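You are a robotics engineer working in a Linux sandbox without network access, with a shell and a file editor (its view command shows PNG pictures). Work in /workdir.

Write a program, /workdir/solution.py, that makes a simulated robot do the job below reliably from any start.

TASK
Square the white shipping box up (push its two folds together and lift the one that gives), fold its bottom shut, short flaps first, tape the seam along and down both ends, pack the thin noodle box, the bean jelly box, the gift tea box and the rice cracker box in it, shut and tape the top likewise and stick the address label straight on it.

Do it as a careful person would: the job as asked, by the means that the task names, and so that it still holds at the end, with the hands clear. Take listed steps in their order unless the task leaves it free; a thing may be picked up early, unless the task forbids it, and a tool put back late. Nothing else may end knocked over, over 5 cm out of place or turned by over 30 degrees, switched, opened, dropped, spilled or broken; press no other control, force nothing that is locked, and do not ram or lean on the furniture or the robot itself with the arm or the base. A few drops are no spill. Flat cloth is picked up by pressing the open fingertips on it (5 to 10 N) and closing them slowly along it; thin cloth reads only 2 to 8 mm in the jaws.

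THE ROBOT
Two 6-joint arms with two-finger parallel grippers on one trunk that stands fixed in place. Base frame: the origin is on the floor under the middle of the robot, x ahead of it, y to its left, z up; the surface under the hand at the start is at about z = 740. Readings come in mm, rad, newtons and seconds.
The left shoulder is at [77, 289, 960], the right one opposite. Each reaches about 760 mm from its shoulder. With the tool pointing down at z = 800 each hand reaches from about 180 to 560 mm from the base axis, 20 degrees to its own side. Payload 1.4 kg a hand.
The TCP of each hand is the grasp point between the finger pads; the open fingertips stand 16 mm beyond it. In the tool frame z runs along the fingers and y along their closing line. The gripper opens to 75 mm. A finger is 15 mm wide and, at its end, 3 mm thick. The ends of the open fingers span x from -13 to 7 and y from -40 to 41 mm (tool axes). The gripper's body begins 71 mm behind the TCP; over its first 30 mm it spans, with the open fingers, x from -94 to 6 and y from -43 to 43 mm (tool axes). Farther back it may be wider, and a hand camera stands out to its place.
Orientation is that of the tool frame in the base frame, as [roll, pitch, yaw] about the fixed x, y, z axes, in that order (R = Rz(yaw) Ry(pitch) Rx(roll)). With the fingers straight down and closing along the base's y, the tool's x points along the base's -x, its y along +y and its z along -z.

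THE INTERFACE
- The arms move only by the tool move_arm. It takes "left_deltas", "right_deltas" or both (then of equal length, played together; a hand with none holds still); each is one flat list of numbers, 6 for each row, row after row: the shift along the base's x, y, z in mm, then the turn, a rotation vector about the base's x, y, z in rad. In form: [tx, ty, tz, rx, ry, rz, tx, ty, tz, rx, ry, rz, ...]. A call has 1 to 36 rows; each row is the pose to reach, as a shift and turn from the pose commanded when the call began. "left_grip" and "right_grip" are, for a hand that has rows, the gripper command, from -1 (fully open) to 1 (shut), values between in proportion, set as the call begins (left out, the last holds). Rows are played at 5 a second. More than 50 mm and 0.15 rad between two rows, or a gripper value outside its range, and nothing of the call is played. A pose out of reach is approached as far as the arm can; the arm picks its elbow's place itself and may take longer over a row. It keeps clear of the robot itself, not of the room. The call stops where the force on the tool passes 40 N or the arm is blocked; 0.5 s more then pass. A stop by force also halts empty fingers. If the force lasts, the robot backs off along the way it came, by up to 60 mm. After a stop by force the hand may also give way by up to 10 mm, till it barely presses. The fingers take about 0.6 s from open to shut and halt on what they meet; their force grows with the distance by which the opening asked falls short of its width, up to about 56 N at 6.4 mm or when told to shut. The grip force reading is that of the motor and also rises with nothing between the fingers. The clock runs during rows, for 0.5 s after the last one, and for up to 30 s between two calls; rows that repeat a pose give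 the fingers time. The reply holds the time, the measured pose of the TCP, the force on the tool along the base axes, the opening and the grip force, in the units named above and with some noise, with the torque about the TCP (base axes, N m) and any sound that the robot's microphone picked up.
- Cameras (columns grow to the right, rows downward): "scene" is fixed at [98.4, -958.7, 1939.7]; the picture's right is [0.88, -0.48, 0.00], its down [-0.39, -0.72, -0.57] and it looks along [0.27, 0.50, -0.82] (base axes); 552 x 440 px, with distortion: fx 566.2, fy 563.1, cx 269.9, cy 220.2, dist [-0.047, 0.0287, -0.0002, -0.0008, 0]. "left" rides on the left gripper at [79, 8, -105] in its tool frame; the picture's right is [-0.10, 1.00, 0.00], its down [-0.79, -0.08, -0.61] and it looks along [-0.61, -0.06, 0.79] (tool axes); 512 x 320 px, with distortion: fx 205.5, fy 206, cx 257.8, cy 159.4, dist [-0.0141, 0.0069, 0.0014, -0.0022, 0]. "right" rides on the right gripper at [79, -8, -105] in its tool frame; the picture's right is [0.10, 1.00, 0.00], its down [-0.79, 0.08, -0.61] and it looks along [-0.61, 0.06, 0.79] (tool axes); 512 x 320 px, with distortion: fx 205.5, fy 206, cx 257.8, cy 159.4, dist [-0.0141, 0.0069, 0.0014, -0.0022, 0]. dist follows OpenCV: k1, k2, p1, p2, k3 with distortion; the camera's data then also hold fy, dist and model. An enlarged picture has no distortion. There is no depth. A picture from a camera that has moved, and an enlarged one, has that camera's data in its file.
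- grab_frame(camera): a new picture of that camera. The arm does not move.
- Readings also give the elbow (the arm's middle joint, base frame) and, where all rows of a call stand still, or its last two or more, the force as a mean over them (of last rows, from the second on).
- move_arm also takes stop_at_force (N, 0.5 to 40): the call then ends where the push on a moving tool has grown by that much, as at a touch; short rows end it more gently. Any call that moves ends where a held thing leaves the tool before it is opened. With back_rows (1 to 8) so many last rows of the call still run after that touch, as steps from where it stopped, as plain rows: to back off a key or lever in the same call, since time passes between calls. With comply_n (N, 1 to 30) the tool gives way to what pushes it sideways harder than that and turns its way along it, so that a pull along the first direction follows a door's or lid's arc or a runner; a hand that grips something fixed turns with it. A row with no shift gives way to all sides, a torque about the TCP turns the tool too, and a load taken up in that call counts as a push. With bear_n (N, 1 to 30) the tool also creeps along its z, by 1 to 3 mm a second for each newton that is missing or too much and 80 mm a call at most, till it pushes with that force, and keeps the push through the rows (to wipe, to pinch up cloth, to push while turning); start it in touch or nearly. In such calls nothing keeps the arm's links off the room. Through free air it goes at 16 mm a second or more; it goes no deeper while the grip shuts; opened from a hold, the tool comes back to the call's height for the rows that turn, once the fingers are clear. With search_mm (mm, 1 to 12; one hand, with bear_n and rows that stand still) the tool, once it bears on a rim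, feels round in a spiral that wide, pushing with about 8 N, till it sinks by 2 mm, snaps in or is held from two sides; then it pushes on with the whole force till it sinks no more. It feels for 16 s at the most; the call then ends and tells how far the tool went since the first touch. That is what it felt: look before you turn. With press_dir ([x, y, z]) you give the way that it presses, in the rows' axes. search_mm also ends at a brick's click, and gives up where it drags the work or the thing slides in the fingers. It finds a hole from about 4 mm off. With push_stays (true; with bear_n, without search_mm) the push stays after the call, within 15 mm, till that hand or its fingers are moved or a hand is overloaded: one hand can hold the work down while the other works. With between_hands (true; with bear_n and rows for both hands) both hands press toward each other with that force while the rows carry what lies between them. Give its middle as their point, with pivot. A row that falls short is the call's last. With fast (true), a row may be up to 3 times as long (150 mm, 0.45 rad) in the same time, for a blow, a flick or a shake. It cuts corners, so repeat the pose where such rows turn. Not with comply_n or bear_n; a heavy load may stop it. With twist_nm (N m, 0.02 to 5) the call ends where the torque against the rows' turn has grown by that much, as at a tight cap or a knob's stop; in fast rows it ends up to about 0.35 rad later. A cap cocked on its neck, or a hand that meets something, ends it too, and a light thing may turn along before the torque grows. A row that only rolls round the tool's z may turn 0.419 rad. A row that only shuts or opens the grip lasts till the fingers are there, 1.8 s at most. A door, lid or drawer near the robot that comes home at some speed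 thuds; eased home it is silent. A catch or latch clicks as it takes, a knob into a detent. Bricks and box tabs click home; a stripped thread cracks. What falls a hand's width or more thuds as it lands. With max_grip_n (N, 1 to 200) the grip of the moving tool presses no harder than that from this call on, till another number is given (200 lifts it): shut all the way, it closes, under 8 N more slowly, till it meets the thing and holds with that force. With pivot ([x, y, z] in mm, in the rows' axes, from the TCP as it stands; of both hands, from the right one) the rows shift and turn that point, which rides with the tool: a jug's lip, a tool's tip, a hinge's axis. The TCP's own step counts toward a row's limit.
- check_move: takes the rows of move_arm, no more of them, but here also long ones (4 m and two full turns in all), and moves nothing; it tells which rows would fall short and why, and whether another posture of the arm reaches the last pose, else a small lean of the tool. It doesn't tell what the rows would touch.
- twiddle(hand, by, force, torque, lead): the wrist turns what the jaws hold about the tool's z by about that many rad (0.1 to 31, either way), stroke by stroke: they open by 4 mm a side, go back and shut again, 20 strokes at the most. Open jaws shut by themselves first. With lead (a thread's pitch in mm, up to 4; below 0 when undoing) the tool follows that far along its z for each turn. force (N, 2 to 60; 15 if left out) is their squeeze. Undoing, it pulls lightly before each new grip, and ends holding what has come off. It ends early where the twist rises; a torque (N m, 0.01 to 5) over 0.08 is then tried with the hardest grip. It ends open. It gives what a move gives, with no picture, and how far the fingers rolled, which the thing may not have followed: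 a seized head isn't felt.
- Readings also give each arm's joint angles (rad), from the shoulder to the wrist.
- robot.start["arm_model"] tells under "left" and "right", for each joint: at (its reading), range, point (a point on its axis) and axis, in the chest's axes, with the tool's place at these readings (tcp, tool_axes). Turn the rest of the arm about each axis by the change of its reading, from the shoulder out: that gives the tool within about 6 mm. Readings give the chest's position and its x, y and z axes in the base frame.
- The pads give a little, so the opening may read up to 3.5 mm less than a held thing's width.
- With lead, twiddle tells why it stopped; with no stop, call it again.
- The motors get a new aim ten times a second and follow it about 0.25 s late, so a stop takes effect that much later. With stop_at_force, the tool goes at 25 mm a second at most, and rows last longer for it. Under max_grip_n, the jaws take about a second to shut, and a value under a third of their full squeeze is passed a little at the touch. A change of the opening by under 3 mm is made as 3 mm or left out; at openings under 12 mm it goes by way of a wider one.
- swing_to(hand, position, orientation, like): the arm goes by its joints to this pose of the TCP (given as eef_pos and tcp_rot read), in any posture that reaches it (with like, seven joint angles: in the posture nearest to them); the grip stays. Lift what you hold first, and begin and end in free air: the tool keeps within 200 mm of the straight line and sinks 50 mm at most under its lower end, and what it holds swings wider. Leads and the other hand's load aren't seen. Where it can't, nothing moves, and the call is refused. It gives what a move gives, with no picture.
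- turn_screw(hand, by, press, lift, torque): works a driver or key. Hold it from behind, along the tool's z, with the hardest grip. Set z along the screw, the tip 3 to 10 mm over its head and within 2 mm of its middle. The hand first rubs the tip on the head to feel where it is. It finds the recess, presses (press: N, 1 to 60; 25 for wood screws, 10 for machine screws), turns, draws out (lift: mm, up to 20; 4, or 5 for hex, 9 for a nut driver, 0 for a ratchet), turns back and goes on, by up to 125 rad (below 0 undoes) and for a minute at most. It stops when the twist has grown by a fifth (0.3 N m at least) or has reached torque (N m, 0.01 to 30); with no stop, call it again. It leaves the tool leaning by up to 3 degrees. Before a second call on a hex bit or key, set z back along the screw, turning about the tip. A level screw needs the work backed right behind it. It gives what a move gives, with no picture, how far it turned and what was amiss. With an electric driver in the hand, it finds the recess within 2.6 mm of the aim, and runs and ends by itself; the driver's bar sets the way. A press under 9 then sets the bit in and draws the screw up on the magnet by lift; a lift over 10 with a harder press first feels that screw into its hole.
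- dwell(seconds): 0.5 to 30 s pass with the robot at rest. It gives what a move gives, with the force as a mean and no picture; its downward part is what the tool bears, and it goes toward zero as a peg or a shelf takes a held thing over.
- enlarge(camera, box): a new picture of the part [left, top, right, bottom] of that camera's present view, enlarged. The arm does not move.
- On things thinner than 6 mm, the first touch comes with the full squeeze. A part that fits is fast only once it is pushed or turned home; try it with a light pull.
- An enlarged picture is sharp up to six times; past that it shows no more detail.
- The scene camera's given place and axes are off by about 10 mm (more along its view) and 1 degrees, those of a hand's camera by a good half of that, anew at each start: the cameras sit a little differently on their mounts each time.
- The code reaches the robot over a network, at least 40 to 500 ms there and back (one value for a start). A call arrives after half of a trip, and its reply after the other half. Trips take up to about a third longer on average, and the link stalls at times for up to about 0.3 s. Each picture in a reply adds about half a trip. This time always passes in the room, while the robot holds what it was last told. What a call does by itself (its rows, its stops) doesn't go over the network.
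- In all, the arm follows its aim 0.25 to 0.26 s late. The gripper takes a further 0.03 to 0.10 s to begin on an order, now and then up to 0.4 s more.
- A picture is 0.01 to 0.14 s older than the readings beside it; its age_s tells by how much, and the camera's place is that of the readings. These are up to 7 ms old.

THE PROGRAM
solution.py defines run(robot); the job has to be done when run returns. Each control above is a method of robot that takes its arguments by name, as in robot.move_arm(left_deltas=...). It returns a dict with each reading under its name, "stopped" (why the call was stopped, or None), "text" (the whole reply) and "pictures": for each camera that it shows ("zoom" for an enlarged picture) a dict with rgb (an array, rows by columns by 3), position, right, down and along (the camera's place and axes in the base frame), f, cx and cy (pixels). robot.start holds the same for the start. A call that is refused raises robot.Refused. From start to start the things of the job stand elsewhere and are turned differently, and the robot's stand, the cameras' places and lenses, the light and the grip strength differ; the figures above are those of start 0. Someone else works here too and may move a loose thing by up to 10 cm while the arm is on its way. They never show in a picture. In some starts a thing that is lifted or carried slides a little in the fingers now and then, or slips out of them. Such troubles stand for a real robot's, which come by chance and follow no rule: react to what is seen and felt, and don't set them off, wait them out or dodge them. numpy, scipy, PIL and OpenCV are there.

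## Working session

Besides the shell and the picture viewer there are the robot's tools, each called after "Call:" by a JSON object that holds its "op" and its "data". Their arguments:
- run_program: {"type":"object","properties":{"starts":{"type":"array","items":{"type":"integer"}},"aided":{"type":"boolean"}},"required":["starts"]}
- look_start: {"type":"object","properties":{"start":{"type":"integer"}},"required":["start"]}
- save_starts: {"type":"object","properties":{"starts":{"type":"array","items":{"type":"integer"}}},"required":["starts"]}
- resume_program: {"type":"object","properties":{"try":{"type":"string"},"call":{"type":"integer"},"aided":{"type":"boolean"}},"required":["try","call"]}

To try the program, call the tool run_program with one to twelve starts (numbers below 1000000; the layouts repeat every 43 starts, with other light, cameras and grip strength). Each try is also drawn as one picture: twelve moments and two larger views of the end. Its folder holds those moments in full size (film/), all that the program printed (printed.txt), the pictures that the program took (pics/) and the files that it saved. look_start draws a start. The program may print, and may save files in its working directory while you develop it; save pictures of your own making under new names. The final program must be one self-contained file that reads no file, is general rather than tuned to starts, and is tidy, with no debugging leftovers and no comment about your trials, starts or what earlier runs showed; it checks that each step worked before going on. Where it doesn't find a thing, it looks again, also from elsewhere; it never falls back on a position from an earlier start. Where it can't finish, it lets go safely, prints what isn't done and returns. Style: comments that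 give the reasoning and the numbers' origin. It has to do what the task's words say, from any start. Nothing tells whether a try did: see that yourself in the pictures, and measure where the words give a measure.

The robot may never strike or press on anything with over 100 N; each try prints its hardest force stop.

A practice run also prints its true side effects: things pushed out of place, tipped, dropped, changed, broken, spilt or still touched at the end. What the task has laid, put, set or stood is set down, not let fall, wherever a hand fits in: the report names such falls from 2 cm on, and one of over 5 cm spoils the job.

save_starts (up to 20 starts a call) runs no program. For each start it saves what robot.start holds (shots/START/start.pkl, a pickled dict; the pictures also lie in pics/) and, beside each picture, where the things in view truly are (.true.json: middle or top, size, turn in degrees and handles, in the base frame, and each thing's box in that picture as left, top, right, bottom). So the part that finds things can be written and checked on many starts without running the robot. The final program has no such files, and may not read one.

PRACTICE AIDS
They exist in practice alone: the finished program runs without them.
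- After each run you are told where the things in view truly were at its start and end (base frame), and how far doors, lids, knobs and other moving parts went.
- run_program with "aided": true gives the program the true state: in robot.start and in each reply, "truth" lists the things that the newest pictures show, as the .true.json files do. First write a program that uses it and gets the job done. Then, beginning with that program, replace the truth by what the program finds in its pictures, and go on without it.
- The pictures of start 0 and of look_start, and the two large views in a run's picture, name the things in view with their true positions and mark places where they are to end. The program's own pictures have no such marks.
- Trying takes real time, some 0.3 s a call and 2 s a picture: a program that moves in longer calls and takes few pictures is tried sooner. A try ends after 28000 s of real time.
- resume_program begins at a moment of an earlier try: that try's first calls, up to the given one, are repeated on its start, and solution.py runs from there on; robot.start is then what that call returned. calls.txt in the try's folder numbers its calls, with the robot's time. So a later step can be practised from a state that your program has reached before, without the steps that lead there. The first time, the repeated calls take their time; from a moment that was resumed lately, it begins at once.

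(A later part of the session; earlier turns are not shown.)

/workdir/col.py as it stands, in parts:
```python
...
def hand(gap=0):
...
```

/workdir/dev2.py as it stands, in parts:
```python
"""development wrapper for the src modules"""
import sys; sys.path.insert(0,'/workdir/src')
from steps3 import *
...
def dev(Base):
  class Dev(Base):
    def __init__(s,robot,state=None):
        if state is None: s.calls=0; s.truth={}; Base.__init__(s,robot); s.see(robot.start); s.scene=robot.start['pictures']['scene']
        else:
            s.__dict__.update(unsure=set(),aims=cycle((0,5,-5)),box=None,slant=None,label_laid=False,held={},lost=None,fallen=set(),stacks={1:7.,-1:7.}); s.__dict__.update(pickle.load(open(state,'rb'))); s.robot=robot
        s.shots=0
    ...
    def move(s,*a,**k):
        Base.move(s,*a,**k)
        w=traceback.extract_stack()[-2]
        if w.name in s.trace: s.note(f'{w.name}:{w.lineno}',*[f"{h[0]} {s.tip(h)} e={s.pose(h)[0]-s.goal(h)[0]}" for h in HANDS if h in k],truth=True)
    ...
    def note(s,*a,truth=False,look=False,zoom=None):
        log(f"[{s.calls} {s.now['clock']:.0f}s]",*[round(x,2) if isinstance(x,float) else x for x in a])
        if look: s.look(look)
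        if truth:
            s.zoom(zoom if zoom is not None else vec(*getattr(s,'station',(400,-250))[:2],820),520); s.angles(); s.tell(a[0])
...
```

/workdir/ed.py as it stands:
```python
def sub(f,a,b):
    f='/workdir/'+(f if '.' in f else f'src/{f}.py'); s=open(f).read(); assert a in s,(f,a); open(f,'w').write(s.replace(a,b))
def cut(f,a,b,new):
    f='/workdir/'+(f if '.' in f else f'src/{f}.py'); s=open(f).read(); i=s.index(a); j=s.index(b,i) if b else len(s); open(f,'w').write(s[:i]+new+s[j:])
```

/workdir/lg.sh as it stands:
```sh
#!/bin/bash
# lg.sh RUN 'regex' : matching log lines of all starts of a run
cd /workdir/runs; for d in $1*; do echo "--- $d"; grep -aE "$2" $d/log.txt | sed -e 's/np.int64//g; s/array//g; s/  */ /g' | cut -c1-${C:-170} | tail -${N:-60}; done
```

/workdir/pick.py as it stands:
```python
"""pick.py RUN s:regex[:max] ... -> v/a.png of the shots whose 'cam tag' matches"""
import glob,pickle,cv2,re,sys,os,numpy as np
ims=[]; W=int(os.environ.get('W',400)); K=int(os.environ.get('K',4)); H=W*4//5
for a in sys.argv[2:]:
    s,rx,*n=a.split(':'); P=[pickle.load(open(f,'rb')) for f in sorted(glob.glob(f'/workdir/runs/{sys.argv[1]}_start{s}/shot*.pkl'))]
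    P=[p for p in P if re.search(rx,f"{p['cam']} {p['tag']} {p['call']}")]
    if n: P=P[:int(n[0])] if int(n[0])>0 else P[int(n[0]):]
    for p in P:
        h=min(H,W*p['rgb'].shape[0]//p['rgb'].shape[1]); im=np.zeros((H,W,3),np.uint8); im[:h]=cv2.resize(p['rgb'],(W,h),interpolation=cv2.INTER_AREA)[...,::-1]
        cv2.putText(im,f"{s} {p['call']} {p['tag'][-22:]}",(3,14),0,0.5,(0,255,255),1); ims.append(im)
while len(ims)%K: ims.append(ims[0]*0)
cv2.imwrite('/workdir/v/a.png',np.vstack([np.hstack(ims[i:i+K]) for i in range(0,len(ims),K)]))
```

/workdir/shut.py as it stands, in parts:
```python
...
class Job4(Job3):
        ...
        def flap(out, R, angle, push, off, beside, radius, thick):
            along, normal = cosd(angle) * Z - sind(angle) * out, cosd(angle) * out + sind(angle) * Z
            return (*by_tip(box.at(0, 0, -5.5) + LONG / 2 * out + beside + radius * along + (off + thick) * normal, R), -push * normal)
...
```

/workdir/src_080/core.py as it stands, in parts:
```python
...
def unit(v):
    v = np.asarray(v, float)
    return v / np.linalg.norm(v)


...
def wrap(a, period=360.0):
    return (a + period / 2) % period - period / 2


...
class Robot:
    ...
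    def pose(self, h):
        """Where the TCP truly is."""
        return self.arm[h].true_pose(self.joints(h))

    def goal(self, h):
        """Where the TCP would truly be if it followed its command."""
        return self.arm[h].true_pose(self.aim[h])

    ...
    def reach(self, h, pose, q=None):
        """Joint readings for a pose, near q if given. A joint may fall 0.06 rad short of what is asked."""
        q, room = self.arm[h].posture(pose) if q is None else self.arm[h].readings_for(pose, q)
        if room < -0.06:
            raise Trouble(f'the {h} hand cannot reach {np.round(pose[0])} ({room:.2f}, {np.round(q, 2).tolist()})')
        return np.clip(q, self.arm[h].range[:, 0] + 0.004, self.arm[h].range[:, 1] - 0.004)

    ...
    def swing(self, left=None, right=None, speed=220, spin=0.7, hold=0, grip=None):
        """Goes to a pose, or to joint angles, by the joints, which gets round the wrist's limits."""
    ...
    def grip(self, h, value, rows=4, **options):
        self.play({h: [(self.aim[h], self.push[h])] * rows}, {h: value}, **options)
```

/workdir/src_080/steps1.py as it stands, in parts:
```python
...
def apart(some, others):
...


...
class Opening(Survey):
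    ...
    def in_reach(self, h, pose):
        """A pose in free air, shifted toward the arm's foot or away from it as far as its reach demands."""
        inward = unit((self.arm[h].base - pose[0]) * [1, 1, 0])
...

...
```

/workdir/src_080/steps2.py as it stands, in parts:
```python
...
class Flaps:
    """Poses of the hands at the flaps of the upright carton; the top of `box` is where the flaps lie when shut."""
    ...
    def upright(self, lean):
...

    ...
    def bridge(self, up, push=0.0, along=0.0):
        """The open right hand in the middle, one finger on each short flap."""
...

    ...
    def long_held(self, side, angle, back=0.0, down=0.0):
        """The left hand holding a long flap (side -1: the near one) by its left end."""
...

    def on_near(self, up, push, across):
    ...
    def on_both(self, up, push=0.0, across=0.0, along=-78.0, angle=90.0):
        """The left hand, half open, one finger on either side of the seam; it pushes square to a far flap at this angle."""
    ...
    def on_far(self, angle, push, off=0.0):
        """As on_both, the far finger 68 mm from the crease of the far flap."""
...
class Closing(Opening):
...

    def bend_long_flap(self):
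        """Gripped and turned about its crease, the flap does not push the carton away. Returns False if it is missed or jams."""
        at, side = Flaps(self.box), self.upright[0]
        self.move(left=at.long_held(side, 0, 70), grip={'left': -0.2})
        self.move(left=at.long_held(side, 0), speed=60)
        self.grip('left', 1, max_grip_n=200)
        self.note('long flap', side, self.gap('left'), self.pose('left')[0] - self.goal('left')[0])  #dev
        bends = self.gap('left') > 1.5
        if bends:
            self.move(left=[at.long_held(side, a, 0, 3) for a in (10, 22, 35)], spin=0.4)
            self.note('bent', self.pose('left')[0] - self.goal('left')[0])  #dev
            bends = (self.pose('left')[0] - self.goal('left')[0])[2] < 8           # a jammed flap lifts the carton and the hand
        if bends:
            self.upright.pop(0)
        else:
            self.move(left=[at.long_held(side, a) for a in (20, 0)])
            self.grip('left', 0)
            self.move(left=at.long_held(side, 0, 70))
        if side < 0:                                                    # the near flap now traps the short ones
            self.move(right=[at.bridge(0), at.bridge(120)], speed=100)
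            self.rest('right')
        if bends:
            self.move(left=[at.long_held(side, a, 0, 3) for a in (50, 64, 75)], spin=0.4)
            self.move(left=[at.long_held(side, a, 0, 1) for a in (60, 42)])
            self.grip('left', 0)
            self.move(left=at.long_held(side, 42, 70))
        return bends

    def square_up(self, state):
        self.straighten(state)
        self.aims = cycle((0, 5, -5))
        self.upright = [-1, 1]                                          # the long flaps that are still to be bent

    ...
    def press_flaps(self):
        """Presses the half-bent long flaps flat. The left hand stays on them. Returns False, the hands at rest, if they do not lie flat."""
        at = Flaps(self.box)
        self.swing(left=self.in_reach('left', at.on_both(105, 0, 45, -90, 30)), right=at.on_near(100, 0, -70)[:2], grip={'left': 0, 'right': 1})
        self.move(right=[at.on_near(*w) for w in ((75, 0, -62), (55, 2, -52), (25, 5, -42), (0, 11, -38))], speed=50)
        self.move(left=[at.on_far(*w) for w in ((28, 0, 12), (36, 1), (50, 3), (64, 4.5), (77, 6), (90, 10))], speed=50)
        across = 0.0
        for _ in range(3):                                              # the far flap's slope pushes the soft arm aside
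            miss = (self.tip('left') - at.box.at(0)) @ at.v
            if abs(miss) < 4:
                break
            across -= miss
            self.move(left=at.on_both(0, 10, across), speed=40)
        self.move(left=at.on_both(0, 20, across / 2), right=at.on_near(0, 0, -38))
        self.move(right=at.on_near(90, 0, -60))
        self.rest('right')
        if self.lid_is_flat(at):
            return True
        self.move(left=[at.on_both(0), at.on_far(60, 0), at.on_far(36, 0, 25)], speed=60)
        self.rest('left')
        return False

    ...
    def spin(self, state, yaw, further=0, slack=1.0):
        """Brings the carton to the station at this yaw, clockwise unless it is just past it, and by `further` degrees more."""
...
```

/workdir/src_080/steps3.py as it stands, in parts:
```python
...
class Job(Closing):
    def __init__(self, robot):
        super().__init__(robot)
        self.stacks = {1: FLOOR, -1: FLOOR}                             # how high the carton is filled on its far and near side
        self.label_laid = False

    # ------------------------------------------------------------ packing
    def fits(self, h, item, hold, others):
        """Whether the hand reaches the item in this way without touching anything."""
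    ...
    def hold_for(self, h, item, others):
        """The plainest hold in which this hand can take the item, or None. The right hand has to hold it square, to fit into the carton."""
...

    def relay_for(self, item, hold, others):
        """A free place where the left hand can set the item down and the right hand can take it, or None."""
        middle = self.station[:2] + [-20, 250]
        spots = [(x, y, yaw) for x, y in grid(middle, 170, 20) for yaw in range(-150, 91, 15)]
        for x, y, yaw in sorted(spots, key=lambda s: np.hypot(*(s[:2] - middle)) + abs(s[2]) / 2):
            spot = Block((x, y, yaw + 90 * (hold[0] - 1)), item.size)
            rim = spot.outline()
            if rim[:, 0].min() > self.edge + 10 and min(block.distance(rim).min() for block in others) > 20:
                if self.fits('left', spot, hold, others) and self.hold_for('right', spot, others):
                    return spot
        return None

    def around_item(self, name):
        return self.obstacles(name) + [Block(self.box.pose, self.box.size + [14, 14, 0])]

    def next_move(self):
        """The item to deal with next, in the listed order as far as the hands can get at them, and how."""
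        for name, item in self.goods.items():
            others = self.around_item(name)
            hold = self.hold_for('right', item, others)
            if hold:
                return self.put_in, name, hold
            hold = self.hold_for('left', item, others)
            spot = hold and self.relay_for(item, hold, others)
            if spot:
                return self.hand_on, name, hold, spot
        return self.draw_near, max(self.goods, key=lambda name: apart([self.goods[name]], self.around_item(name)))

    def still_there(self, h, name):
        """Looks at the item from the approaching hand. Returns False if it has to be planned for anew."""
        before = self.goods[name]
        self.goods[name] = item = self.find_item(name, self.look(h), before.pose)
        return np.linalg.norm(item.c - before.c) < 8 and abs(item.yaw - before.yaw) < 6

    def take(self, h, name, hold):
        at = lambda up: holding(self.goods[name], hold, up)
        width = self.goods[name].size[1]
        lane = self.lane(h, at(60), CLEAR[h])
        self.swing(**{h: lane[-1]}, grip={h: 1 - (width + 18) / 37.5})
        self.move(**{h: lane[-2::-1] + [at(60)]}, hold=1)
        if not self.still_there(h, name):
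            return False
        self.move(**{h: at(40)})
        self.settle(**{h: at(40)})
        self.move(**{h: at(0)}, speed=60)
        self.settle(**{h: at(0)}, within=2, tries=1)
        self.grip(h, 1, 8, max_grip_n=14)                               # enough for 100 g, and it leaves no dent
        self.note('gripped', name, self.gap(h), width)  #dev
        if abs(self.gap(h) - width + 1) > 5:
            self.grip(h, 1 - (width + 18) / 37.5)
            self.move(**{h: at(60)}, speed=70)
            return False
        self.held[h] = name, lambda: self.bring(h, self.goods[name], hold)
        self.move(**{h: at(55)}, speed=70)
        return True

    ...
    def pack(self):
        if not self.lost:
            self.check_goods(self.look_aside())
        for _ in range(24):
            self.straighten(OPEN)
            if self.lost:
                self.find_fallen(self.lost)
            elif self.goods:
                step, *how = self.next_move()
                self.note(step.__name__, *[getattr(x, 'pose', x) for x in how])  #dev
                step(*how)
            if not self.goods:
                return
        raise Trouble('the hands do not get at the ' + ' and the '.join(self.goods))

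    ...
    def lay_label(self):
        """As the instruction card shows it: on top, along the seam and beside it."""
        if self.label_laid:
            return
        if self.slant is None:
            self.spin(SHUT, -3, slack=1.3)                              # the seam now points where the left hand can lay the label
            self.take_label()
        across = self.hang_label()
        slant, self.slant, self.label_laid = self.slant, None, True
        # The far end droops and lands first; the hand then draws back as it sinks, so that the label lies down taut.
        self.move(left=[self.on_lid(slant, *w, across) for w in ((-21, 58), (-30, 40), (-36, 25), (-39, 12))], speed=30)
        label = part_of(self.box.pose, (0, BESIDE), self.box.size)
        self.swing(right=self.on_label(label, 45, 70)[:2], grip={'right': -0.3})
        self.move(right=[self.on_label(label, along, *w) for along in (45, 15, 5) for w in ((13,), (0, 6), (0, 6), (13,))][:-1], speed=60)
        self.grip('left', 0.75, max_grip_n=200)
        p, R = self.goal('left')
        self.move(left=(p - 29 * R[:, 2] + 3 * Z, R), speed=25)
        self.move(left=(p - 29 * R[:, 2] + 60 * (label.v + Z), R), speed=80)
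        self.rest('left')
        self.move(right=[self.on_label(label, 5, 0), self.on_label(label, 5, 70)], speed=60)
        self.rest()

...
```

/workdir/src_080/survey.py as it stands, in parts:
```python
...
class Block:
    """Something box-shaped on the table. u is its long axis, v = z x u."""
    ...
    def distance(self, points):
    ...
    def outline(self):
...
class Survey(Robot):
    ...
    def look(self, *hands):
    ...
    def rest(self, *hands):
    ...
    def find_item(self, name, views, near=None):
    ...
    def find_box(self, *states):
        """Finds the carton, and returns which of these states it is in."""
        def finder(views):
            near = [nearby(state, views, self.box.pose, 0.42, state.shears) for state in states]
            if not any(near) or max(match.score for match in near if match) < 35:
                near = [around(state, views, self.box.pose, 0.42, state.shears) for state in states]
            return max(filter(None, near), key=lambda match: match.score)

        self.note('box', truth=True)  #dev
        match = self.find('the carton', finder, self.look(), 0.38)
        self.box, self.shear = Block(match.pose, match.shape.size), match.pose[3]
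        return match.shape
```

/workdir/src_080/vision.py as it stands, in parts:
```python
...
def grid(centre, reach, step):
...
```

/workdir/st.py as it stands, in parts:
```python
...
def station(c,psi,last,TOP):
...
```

```bash
cd /workdir && cat > /tmp/e4.py <<'EOF'
import sys; sys.path.insert(0,'/workdir')
from ed import *
sub('survey',"self.look(), 0.38)","self.look(), 0.3)            # half-folded flaps hide many of its edges")
cut('steps2',"    def bend_long_flap(self):","    def square_up","""    def press_near_flap(self, at):
        self.swing(right=at.on_near(100, 0, -70)[:2], grip={'right': 1})
        self.move(right=[at.on_near(*w) for w in ((75, 0, -62), (55, 2, -52), (25, 5, -42), (0, 11, -38))], speed=50)

    def bend_long_flap(self):
        \"\"\"Gripped and turned about its crease, the flap does not push the carton away. Returns False if it is missed or jams.

        It jams on short flaps that stand up by 6 degrees, so the right hand holds them down: itself, or with the near flap.\"\"\"
        at, side = Flaps(self.box), self.upright[0]
        self.move(left=at.long_held(side, 0, 70), grip={'left': -0.2})
        if side > 0:
            self.press_near_flap(at)
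        self.move(left=at.long_held(side, 0), speed=60)
        self.grip('left', 1, max_grip_n=200)
        self.note('long flap', side, self.gap('left'), self.pose('left')[0] - self.goal('left')[0])  #dev
        bends = self.gap('left') > 1.5
        if bends:
            self.move(left=[at.long_held(side, a, 0, 3) for a in (10, 22, 35)], spin=0.4)
            self.note('bent', self.pose('left')[0] - self.goal('left')[0], truth=True)  #dev
            bends = (self.pose('left')[0] - self.goal('left')[0])[2] < 8           # a jammed flap holds the hand up
        if bends:
            self.upright.pop(0)
        else:
            self.move(left=[at.long_held(side, a) for a in (20, 0)])
            self.grip('left', 0)
            self.move(left=at.long_held(side, 0, 70))
        self.move(right=[at.bridge(0), at.bridge(120)] if side < 0 else [at.on_near(0, 0, -38), at.on_near(100, 0, -65)], speed=100)
        self.rest('right')
        if bends:
            self.move(left=[at.long_held(side, a, 0, 3) for a in (50, 64, 75)], spin=0.4)
            self.move(left=[at.long_held(side, a, 0, 1) for a in (60, 42)])
            self.grip('left', 0)
            self.move(left=at.long_held(side, 42, 70))
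        return bends

""")
cut('steps2',"        self.swing(left=self.in_reach('left', at.on_both(105","        self.move(left=[at.on_far(*w)","""        self.swing(left=self.in_reach('left', at.on_both(105, 0, 45, -90, 30)), grip={'left': 0})
        self.press_near_flap(at)
""")
# packing
cut('steps3',"    def relay_for","    def around_item","""    def relay_for(self, item, hold, others):
        \"\"\"Another, free place where the left hand can set the item down and the right hand can take it, or None.

        The two hands' ideas of a place differ by up to 15 mm, so it should lie that far inside the right one's reach.\"\"\"
        middle = self.station[:2] + [-20, 250]
        spots = [(x, y, yaw) for x, y in grid(middle, 170, 20) for yaw in range(-150, 91, 15)]
        spots.sort(key=lambda s: np.hypot(*(s[:2] - middle)) + abs(s[2]) / 2)
        for margin, (x, y, yaw) in product((15, 0), spots):
            spot = Block((x, y, yaw + 90 * (hold[0] - 1)), item.size)
            rim, farther = spot.outline(), spot.pose + margin * unit((spot.c - self.arm['right'].base) * [1, 1, 0])
            if np.linalg.norm(spot.c - item.c) < 20 and abs(wrap(spot.yaw - item.yaw, 180)) < 20:
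                continue
            if rim[:, 0].min() > self.edge + 10 and min(block.distance(rim).min() for block in others) > 20:
                if self.fits('left', spot, hold, others) and all(self.hold_for('right', Block(p, item.size), others) for p in (farther, spot.pose)):
                    return spot
        return None

""")
cut('steps3',"    def next_move","    def take(self","""    def next_move(self):
        \"\"\"The item to deal with next and how: in the listed order, as far as the hands get at them without many attempts.\"\"\"
        for name in sorted(self.goods, key=lambda name: self.attempts[name] // 6):
            item, others = self.goods[name], self.around_item(name)
            hold = self.hold_for('right', item, others)
            if hold:
                return self.put_in, name, hold
            hold = self.hold_for('left', item, others)
            spot = hold and self.relay_for(item, hold, others)
            if spot:
                return self.hand_on, name, hold, spot
        return self.draw_near, max(self.goods, key=lambda name: apart([self.goods[name]], self.around_item(name)))

    def still_there(self, h, name, hold):
        \"\"\"Looks at the item from the approaching hand. Returns False if it has to be planned for anew.\"\"\"
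        before = self.goods[name]
        self.goods[name] = item = self.find_item(name, self.look(h), before.pose)
        moved = max(np.linalg.norm(item.c - before.c) / 8, abs(item.yaw - before.yaw) / 6)
        return moved < 1 or (moved < 3 and self.fits(h, item, hold, self.around_item(name)))

""")
sub('steps3',"self.still_there(h, name):","self.still_there(h, name, hold):")
sub('steps3',"""                step(*how)
""","""                self.attempts[how[0]] += 1
                step(*how)
""")
sub('steps3',"""        self.label_laid = False
""","""        self.attempts = dict.fromkeys(GOODS, 0)
        self.label_laid = False
""")
sub('dev2.py',"unsure=set(),","attempts=dict.fromkeys(GOODS,0),unsure=set(),")
EOF
python3 /tmp/e4.py && cat d.sh && ./d.sh | cut -c1-260; grep -a "checkpoint s[47]" runs/080_start{47,8}/log.txt
```

```text
#!/bin/bash
cd /workdir; export OMP_NUM_THREADS=1 OPENBLAS_NUM_THREADS=1; python3 dry2.py 0 1 2 3 4 5 6 7 8 9 > /tmp/m1.txt 2>&1 &
timeout 570 python3 dry2.py 10 11 12 13 14 15 16 17 18 19 > /tmp/m2.txt 2>&1; wait; cat /tmp/m1.txt /tmp/m2.txt | cut -c1-${W:-420}
0 ok 1222 [ 400. -255.  -90.] [ 270.4 -714.5    0. ] 2hn pn pj pt hc pc   (8s)
1 ok 1279 [ 400. -235.  -90.] [ 312.6 -690.     6. ] 2hn pn hj pj ht pt hc pc   (9s)
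2 ok 1266 [ 400. -235.  -90.] [ 312.6 -689.9    6. ] 2hn pn hj pj ht pt hc pc   (9s)
3 ok 1238 [ 400. -235.  -90.] [ 312.5 -690.1    6. ] 2hn pn pj ht pt hc pc   (9s)
4 ok 1241 [ 406. -265.  -90.] [ 332.1 -730.5    6. ] 2hn pn hj pj ht pt pc  crack_open:343 l j3 0.0 (11s)
5 ok 1285 [ 400. -255.  -90.] [ 297.8 -716.5    3. ] 2pj ht pt hc pc dn 1hn pn   (9s)
6 ok 1275 [ 400. -235.  -90.] [ 312.4 -689.9    6. ] 2hn pn hj pj ht pt hc pc   (8s)
7 ok 1224 [ 400. -275.  -90.] [ 303.5 -730.2    3. ] 2pj hn pn ht pt pc  crack_open:343 l j3 0.0; lay_label:299 r ARM 60; lay_label:300 r ARM 55; lay_label:303 l ARM 52; lay_label:304 l ARM 58 (10s)
8 ok 1225 [ 400. -275.  -90.] [ 248.3 -724.7   -3. ] 2hn pn pj pt hc pc  lay_label:299 r ARM 60; lay_label:300 r ARM 56; lay_label:303 l ARM 52; lay_label:304 l ARM 58 (9s)
9 ok 1254 [ 400. -265.  -90.] [ 297.7 -716.3    3. ] 2hn pn pj ht pt hc pc  lay_label:303 l ARM 58 (9s)
10 ok 1246 [ 400. -245.  -90.] [ 291.5 -702.6    3. ] 2hn pn pj ht pt hc pc   (9s)
11 ok 1250 [ 400. -265.  -90.] [ 270.4 -714.2    0. ] 2hn pn pj ht pt hc pc  hang_label:266 r ARM 55; hang_label:268 l ARM 55; lay_label:297 l ARM 57; lay_label:303 l ARM 59 (9s)
12 ok 1238 [ 400. -235.  -90.] [ 312.5 -690.     6. ] 2hn pn pj ht pt hc pc   (9s)
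13 ok 1254 [ 400. -255.  -90.] [ 270.4 -714.2    0. ] 2hn pn hj pj pt hc pc   (10s)
14 ok 1243 [ 415. -265.  -90.] [ 332.2 -730.4    6. ] 2hn pn pj ht pt hc pc   (10s)
15 ok 1275 [ 400. -235.  -90.] [ 312.5 -690.2    6. ] 2hn pn hj pj ht pt hc pc   (9s)
16 ok 1281 [ 415. -235.  -90.] [ 319.  -703.7    6. ] 2hn pn hj pj ht pt hc pc   (9s)
17 ok 1241 [ 400. -235.  -90.] [ 312.5 -690.     6. ] 2pj hn pn ht pt hc pc   (9s)
18 ok 1275 [ 400. -235.  -90.] [ 312.5 -690.     6. ] 2hn pn hj pj ht pt hc pc   (9s)
19 ok 1301 [ 400. -235.  -90.] [ 312.6 -690.1    6. ] 2hn pn ht pt hc pc dj 1hj pj   (10s)
runs/080_start47/log.txt:## checkpoint s4 call 154 t 361.5
runs/080_start47/log.txt:## checkpoint s7 call 400 t 1011.6
runs/080_start8/log.txt:## checkpoint s4 call 131 t 237.2
runs/080_start8/log.txt:## checkpoint s7 call 383 t 749.0
```

```bash
cd /workdir && W=400 K=4 python3 pick.py 080 $(for s in 43 44 50 8 52 10 54 55 57 16 18; do echo "$s:scene.*smooth_label:-1"; done) '47:scene.*>tape:-1'; N=40 ./lg.sh 080 'MOVED|FAILED' | cut -c1-150 | grep -av "^---" | grep -a MOVED | head -20
```

```text
[75 141s] MOVED [('thin noodle box', ([480.2, 355.6, -2.6]), ([478. , 349.7, -2.2]))]
[73 148s] MOVED [('rice cracker box', ([419.7, 318.8, 9.2]), ([415.7, 313.8, 0.5]))]
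[77 170s] MOVED [('thin noodle box', ([637.6, 99.5, 171.7]), ([643.8, 93.9, 170.1]))]
[75 137s] MOVED [('rice cracker box', ([294.5, 312.1, 165.2]), ([296.1, 300.9, 169.2]))]
[80 149s] MOVED [('thin noodle box', ([447.8, 277. , 163.1]), ([452.1, 286.5, 155.1]))]
```

View /workdir/v/a.png

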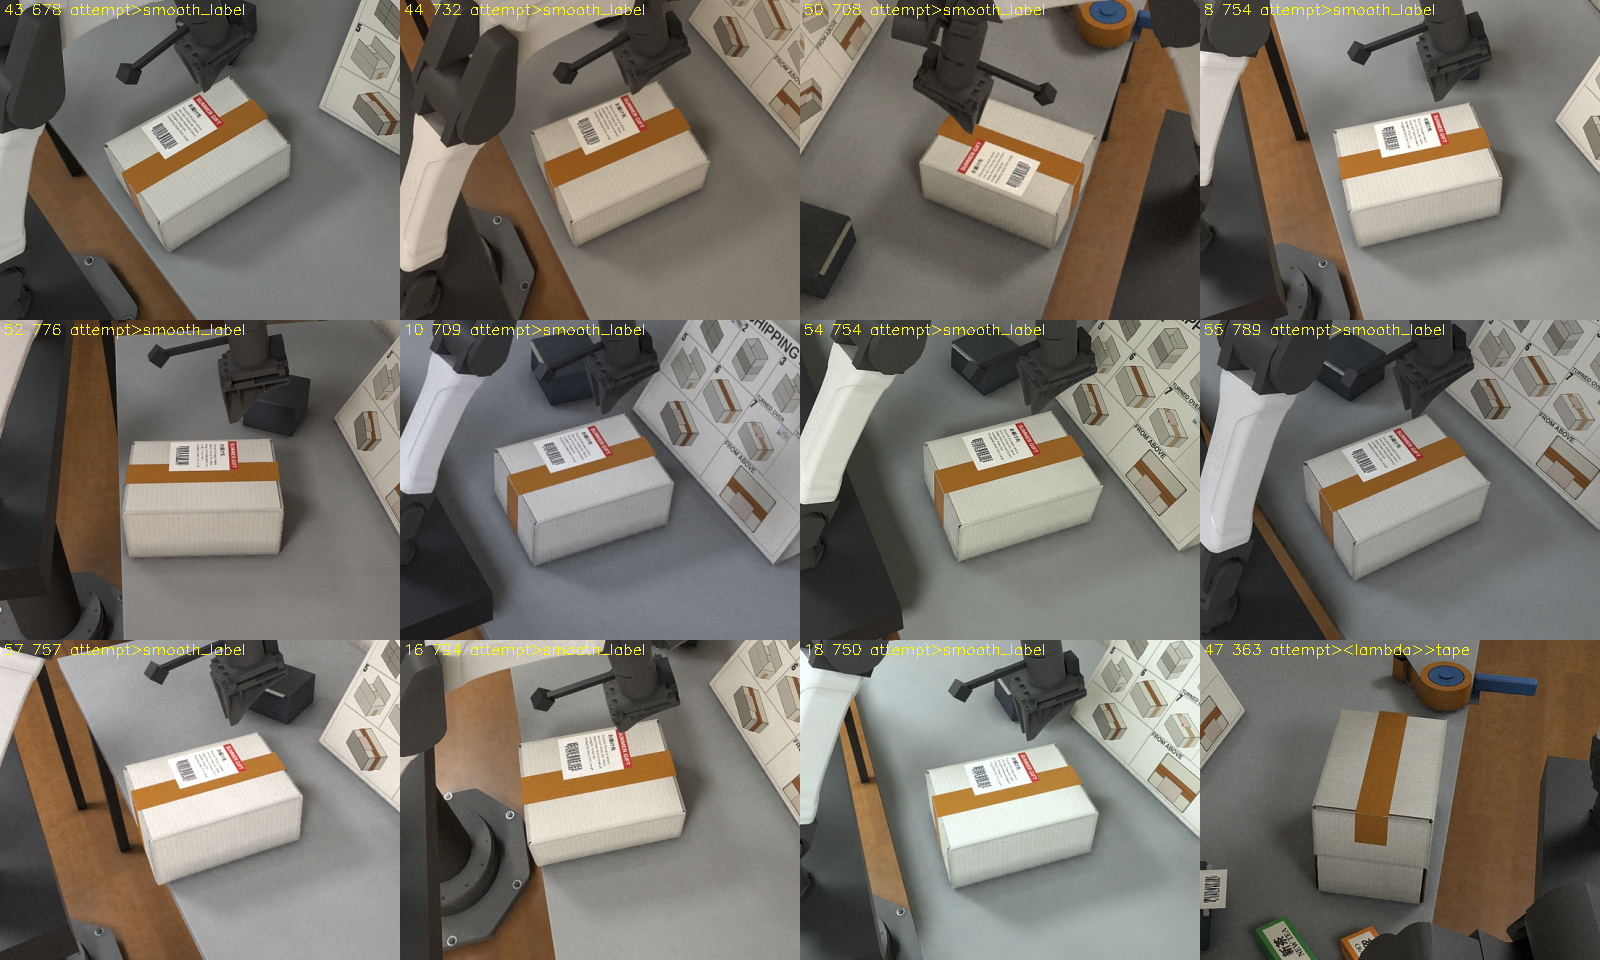

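```bash
cd /workdir && cat > /tmp/e5.py <<'EOF'
import sys; sys.path.insert(0,'/workdir')
from ed import *
sub('steps3',"""            self.spin(SHUT, -3, slack=1.3) ""","""            self.station[0] = max(self.station[0], self.edge + 135)     # turned, the carton needs more of the table
            self.spin(SHUT, -3, slack=1.3) """)
EOF
python3 /tmp/e5.py && python3 dry2.py 4 7 14 16 | cut -c1-260
cat solution.py
```

```text
4 ok 1241 [ 426. -265.  -90.] [ 332.1 -730.5    6. ] 2hn pn hj pj ht pt pc  crack_open:343 l j3 0.0 (10s)
7 ok 1224 [ 405. -275.  -90.] [ 303.5 -730.2    3. ] 2pj hn pn ht pt pc  crack_open:343 l j3 0.0; lay_label:301 r ARM 58; lay_label:304 l ARM 54; lay_label:305 l ARM 60 (11s)
14 ok 1243 [ 435. -265.  -90.] [ 332.2 -730.4    6. ] 2hn pn pj ht pt hc pc   (10s)
16 ok 1281 [ 435. -235.  -90.] [ 319.  -703.7    6. ] 2hn pn hj pj ht pt hc pc   (9s)
import sys; sys.path.insert(0,'/workdir')
from dev2 import *
def run(robot): auto(robot)
```

Call:
{"op": "run_program", "data": {"starts": [47,20,21,22,23,24,25,26,27,28,29,30], "aided": true}}

```text
start 47: the program ran to its end; ended at 1827 s after 838 calls; force stops 0; side effects: none; picture: runs/081_start47/film.png
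truly, at the start (base frame, mm): white shipping box middle [461.0, -236.0, 742.0], turned -78.0 degrees; thin noodle box middle [654.0, 105.0, 754.0], turned 172.0 degrees; white shipping box inside top [417.0, -245.0, 828.0], turned -78.0 degrees; bean jelly box middle [566.0, 243.0, 755.0], turned -169.0 degrees; gift tea box middle [514.0, -11.0, 760.0], turned -47.0 degrees; rice cracker box middle [389.0, -20.0, 760.0], turned 130.0 degrees; address label middle [675.0, -54.0, 815.0], turned -74.0 degrees; white shipping box left bottom flap middle [365.0, -220.0, 749.0], turned to 0.0 degrees (shut 90.0, open 0.0); white shipping box front bottom flap middle [369.0, -255.0, 742.0], turned to 0.0 degrees (shut 90.0, open 0.0); white shipping box left wall middle [453.0, -201.0, 749.0], turned to 2.0 degrees (shut 90.0, open 0.0); white shipping box back bottom flap middle [404.0, -421.0, 752.0], turned to 0.0 degrees (shut 90.0, open 0.0); white shipping box left top flap middle [541.0, -183.0, 749.0], turned to 0.0 degrees (shut 90.0, open 0.0); white shipping box front top flap middle [552.0, -216.0, 742.0], turned to 0.0 degrees (shut 90.0, open 0.0); white shipping box back wall middle [496.0, -402.0, 752.0], turned to 178.0 degrees (shut 90.0, open 0.0); white shipping box back top flap middle [588.0, -382.0, 752.0], turned to 0.0 degrees (shut 90.0, open 0.0)
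truly, at the end (base frame, mm): white shipping box middle [439.0, -366.0, 792.0], turned 175.0 degrees; address label middle [454.0, -238.0, 845.0], turned -94.0 degrees; white shipping box front top flap middle [442.0, -323.0, 843.0], turned to 90.1 degrees (shut 90.0, open 0.0); blue tape gun middle [533.0, -593.0, 769.0], turned 21.0 degrees; white shipping box right top flap middle [367.0, -272.0, 839.0], turned to 89.8 degrees (shut 90.0, open 0.0); white shipping box left top flap middle [523.0, -286.0, 839.0], turned to 89.9 degrees (shut 90.0, open 0.0); white shipping box right wall middle [324.0, -269.0, 792.0], turned to 89.3 degrees (shut 90.0, open 0.0); white shipping box back top flap middle [448.0, -236.0, 843.0], turned to 90.1 degrees (shut 90.0, open 0.0); white shipping box front bottom flap middle [442.0, -323.0, 742.0], turned to 90.0 degrees (shut 90.0, open 0.0); white shipping box left wall middle [566.0, -289.0, 792.0], turned to 89.3 degrees (shut 90.0, open 0.0); white shipping box back bottom flap middle [448.0, -236.0, 742.0], turned to 90.0 degrees (shut 90.0, open 0.0); white shipping box back wall middle [451.0, -193.0, 792.0], turned to 90.7 degrees (shut 90.0, open 0.0)
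truly, parts that move: white shipping box left bottom flap turns from 90 (shut) to 0 (open) degrees: 0 at the start, 0 to 97.8 on the way, 89.7 at the end; white shipping box front bottom flap turns from 90 (shut) to 0 (open) degrees: 0 at the start, -1 to 90.3 on the way, 90 at the end; white shipping box left wall turns from 90 (shut) to 0 (open) degrees: 2 at the start, 2 to 135 on the way, 89.3 at the end; white shipping box back bottom flap turns from 90 (shut) to 0 (open) degrees: 0 at the start, 0 to 90.3 on the way, 90 at the end; white shipping box left top flap turns from 90 (shut) to 0 (open) degrees: 0 at the start, -0.3 to 104.1 on the way, 89.9 at the end; white shipping box front top flap turns from 90 (shut) to 0 (open) degrees: 0 at the start, -1.1 to 90.3 on the way, 90.1 at the end; white shipping box back wall turns from 90 (shut) to 0 (open) degrees: 178 at the start, 45 to 178 on the way, 90.7 at the end; white shipping box back top flap turns from 90 (shut) to 0 (open) degrees: 0 at the start, -3.6 to 90.3 on the way, 90.1 at the end

start 20: the program ran to its end; ended at 1456 s after 751 calls; force stops 0; side effects: none; picture: runs/081_start20/film.png
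truly, at the start (base frame, mm): white shipping box middle [390.0, -165.0, 742.0], turned -90.0 degrees; thin noodle box middle [480.0, 175.0, 754.0], turned -3.0 degrees; white shipping box inside top [345.0, -165.0, 828.0], turned -90.0 degrees; bean jelly box middle [333.0, 89.0, 755.0], turned -17.0 degrees; gift tea box middle [274.0, 177.0, 760.0], turned 15.0 degrees; rice cracker box middle [425.0, 243.0, 760.0], turned 1.0 degrees; address label middle [525.0, 50.0, 815.0], turned -90.0 degrees; white shipping box left bottom flap middle [300.0, -130.0, 749.0], turned to 0.0 degrees (shut 90.0, open 0.0); white shipping box front bottom flap middle [296.0, -165.0, 742.0], turned to 0.0 degrees (shut 90.0, open 0.0); white shipping box left wall middle [390.0, -130.0, 749.0], turned to 2.0 degrees (shut 90.0, open 0.0); white shipping box left top flap middle [480.0, -130.0, 749.0], turned to 0.0 degrees (shut 90.0, open 0.0); white shipping box front top flap middle [484.0, -165.0, 742.0], turned to 0.0 degrees (shut 90.0, open 0.0); white shipping box back bottom flap middle [296.0, -335.0, 752.0], turned to 0.0 degrees (shut 90.0, open 0.0); white shipping box back wall middle [390.0, -335.0, 752.0], turned to 178.0 degrees (shut 90.0, open 0.0); white shipping box right bottom flap middle [300.0, -370.0, 745.0], turned to -0.0 degrees (shut 90.0, open 0.0); white shipping box right wall middle [390.0, -370.0, 745.0], turned to 2.0 degrees (shut 90.0, open 0.0)
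truly, at the end (base frame, mm): white shipping box middle [401.0, -331.0, 792.0], turned 175.0 degrees; address label middle [409.0, -202.0, 845.0], turned -94.0 degrees; blue tape gun middle [426.0, -596.0, 769.0], turned 10.0 degrees; white shipping box front top flap middle [405.0, -288.0, 843.0], turned to 90.1 degrees (shut 90.0, open 0.0); white shipping box right top flap middle [329.0, -238.0, 839.0], turned to 89.9 degrees (shut 90.0, open 0.0); white shipping box left top flap middle [486.0, -251.0, 839.0], turned to 89.9 degrees (shut 90.0, open 0.0); white shipping box front bottom flap middle [405.0, -288.0, 742.0], turned to 90.0 degrees (shut 90.0, open 0.0); white shipping box back top flap middle [410.0, -201.0, 843.0], turned to 90.1 degrees (shut 90.0, open 0.0); white shipping box right wall middle [286.0, -235.0, 792.0], turned to 89.5 degrees (shut 90.0, open 0.0); white shipping box left wall middle [529.0, -254.0, 792.0], turned to 89.5 degrees (shut 90.0, open 0.0)
truly, parts that move: white shipping box left bottom flap turns from 90 (shut) to 0 (open) degrees: 0 at the start, 0 to 102.4 on the way, 89.7 at the end; white shipping box front bottom flap turns from 90 (shut) to 0 (open) degrees: 0 at the start, -0.5 to 90.3 on the way, 90 at the end; white shipping box left wall turns from 90 (shut) to 0 (open) degrees: 2 at the start, 2 to 135 on the way, 89.5 at the end; white shipping box left top flap turns from 90 (shut) to 0 (open) degrees: 0 at the start, 0 to 103.9 on the way, 89.9 at the end; white shipping box front top flap turns from 90 (shut) to 0 (open) degrees: 0 at the start, -1.1 to 90.3 on the way, 90.1 at the end; white shipping box back bottom flap turns from 90 (shut) to 0 (open) degrees: 0 at the start, 0 to 90.3 on the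 way, 90 at the end; white shipping box back wall turns from 90 (shut) to 0 (open) degrees: 178 at the start, 45 to 178 on the way, 90.5 at the end; white shipping box right bottom flap turns from 90 (shut) to 0 (open) degrees: -0 at the start, -0 to 104.4 on the way, 89.7 at the end

start 21: the program ran to its end; ended at 1435 s after 781 calls; force stops 0; side effects: none; picture: runs/081_start21/film.png
truly, at the start (base frame, mm): white shipping box middle [471.0, -205.0, 742.0], turned -100.0 degrees; thin noodle box middle [567.0, 239.0, 754.0], turned -142.0 degrees; white shipping box inside top [427.0, -197.0, 828.0], turned -100.0 degrees; bean jelly box middle [544.0, 57.0, 755.0], turned 74.0 degrees; gift tea box middle [406.0, 72.0, 760.0], turned -60.0 degrees; rice cracker box middle [422.0, 270.0, 760.0], turned -156.0 degrees; address label middle [659.0, -7.0, 815.0], turned -60.0 degrees; white shipping box left bottom flap middle [389.0, -154.0, 749.0], turned to 0.0 degrees (shut 90.0, open 0.0); white shipping box front bottom flap middle [379.0, -188.0, 742.0], turned to 0.0 degrees (shut 90.0, open 0.0); white shipping box left wall middle [477.0, -170.0, 749.0], turned to 2.0 degrees (shut 90.0, open 0.0); white shipping box back bottom flap middle [349.0, -356.0, 752.0], turned to 0.0 degrees (shut 90.0, open 0.0); white shipping box back wall middle [442.0, -372.0, 752.0], turned to 178.0 degrees (shut 90.0, open 0.0); white shipping box left top flap middle [566.0, -186.0, 749.0], turned to 0.0 degrees (shut 90.0, open 0.0); white shipping box front top flap middle [564.0, -221.0, 742.0], turned to 0.0 degrees (shut 90.0, open 0.0); white shipping box back top flap middle [534.0, -388.0, 752.0], turned to 0.0 degrees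 (shut 90.0, open 0.0); label feeder middle [682.0, 7.0, 777.0], turned -60.0 degrees
truly, at the end (base frame, mm): white shipping box middle [439.0, -316.0, 792.0], turned 176.0 degrees; address label middle [450.0, -188.0, 845.0], turned -94.0 degrees; white shipping box front top flap middle [442.0, -273.0, 843.0], turned to 90.1 degrees (shut 90.0, open 0.0); white shipping box right top flap middle [367.0, -223.0, 839.0], turned to 89.8 degrees (shut 90.0, open 0.0); blue tape gun middle [629.0, -597.0, 769.0], turned -1.0 degrees; white shipping box left top flap middle [524.0, -236.0, 839.0], turned to 89.8 degrees (shut 90.0, open 0.0); white shipping box right wall middle [324.0, -220.0, 792.0], turned to 89.6 degrees (shut 90.0, open 0.0); white shipping box front bottom flap middle [442.0, -273.0, 742.0], turned to 90.0 degrees (shut 90.0, open 0.0); white shipping box back top flap middle [448.0, -186.0, 843.0], turned to 90.1 degrees (shut 90.0, open 0.0)
truly, parts that move: white shipping box left bottom flap turns from 90 (shut) to 0 (open) degrees: 0 at the start, 0 to 94.9 on the way, 89.7 at the end; white shipping box front bottom flap turns from 90 (shut) to 0 (open) degrees: 0 at the start, -0.3 to 90.3 on the way, 90 at the end; white shipping box left wall turns from 90 (shut) to 0 (open) degrees: 2 at the start, 2 to 135 on the way, 89.6 at the end; white shipping box back bottom flap turns from 90 (shut) to 0 (open) degrees: 0 at the start, -0.4 to 90.3 on the way, 90 at the end; white shipping box back wall turns from 90 (shut) to 0 (open) degrees: 178 at the start, 45 to 178 on the way, 90.4 at the end; white shipping box left top flap turns from 90 (shut) to 0 (open) degrees: 0 at the start, 0 to 97.7 on the way, 89.8 at the end; white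 shipping box front top flap turns from 90 (shut) to 0 (open) degrees: 0 at the start, -0.9 to 90.3 on the way, 90.1 at the end; white shipping box back top flap turns from 90 (shut) to 0 (open) degrees: 0 at the start, -1.7 to 90.3 on the way, 90.1 at the end

start 22: the program ran to its end; ended at 1542 s after 774 calls; force stops 0; side effects: none; picture: runs/081_start22/film.png
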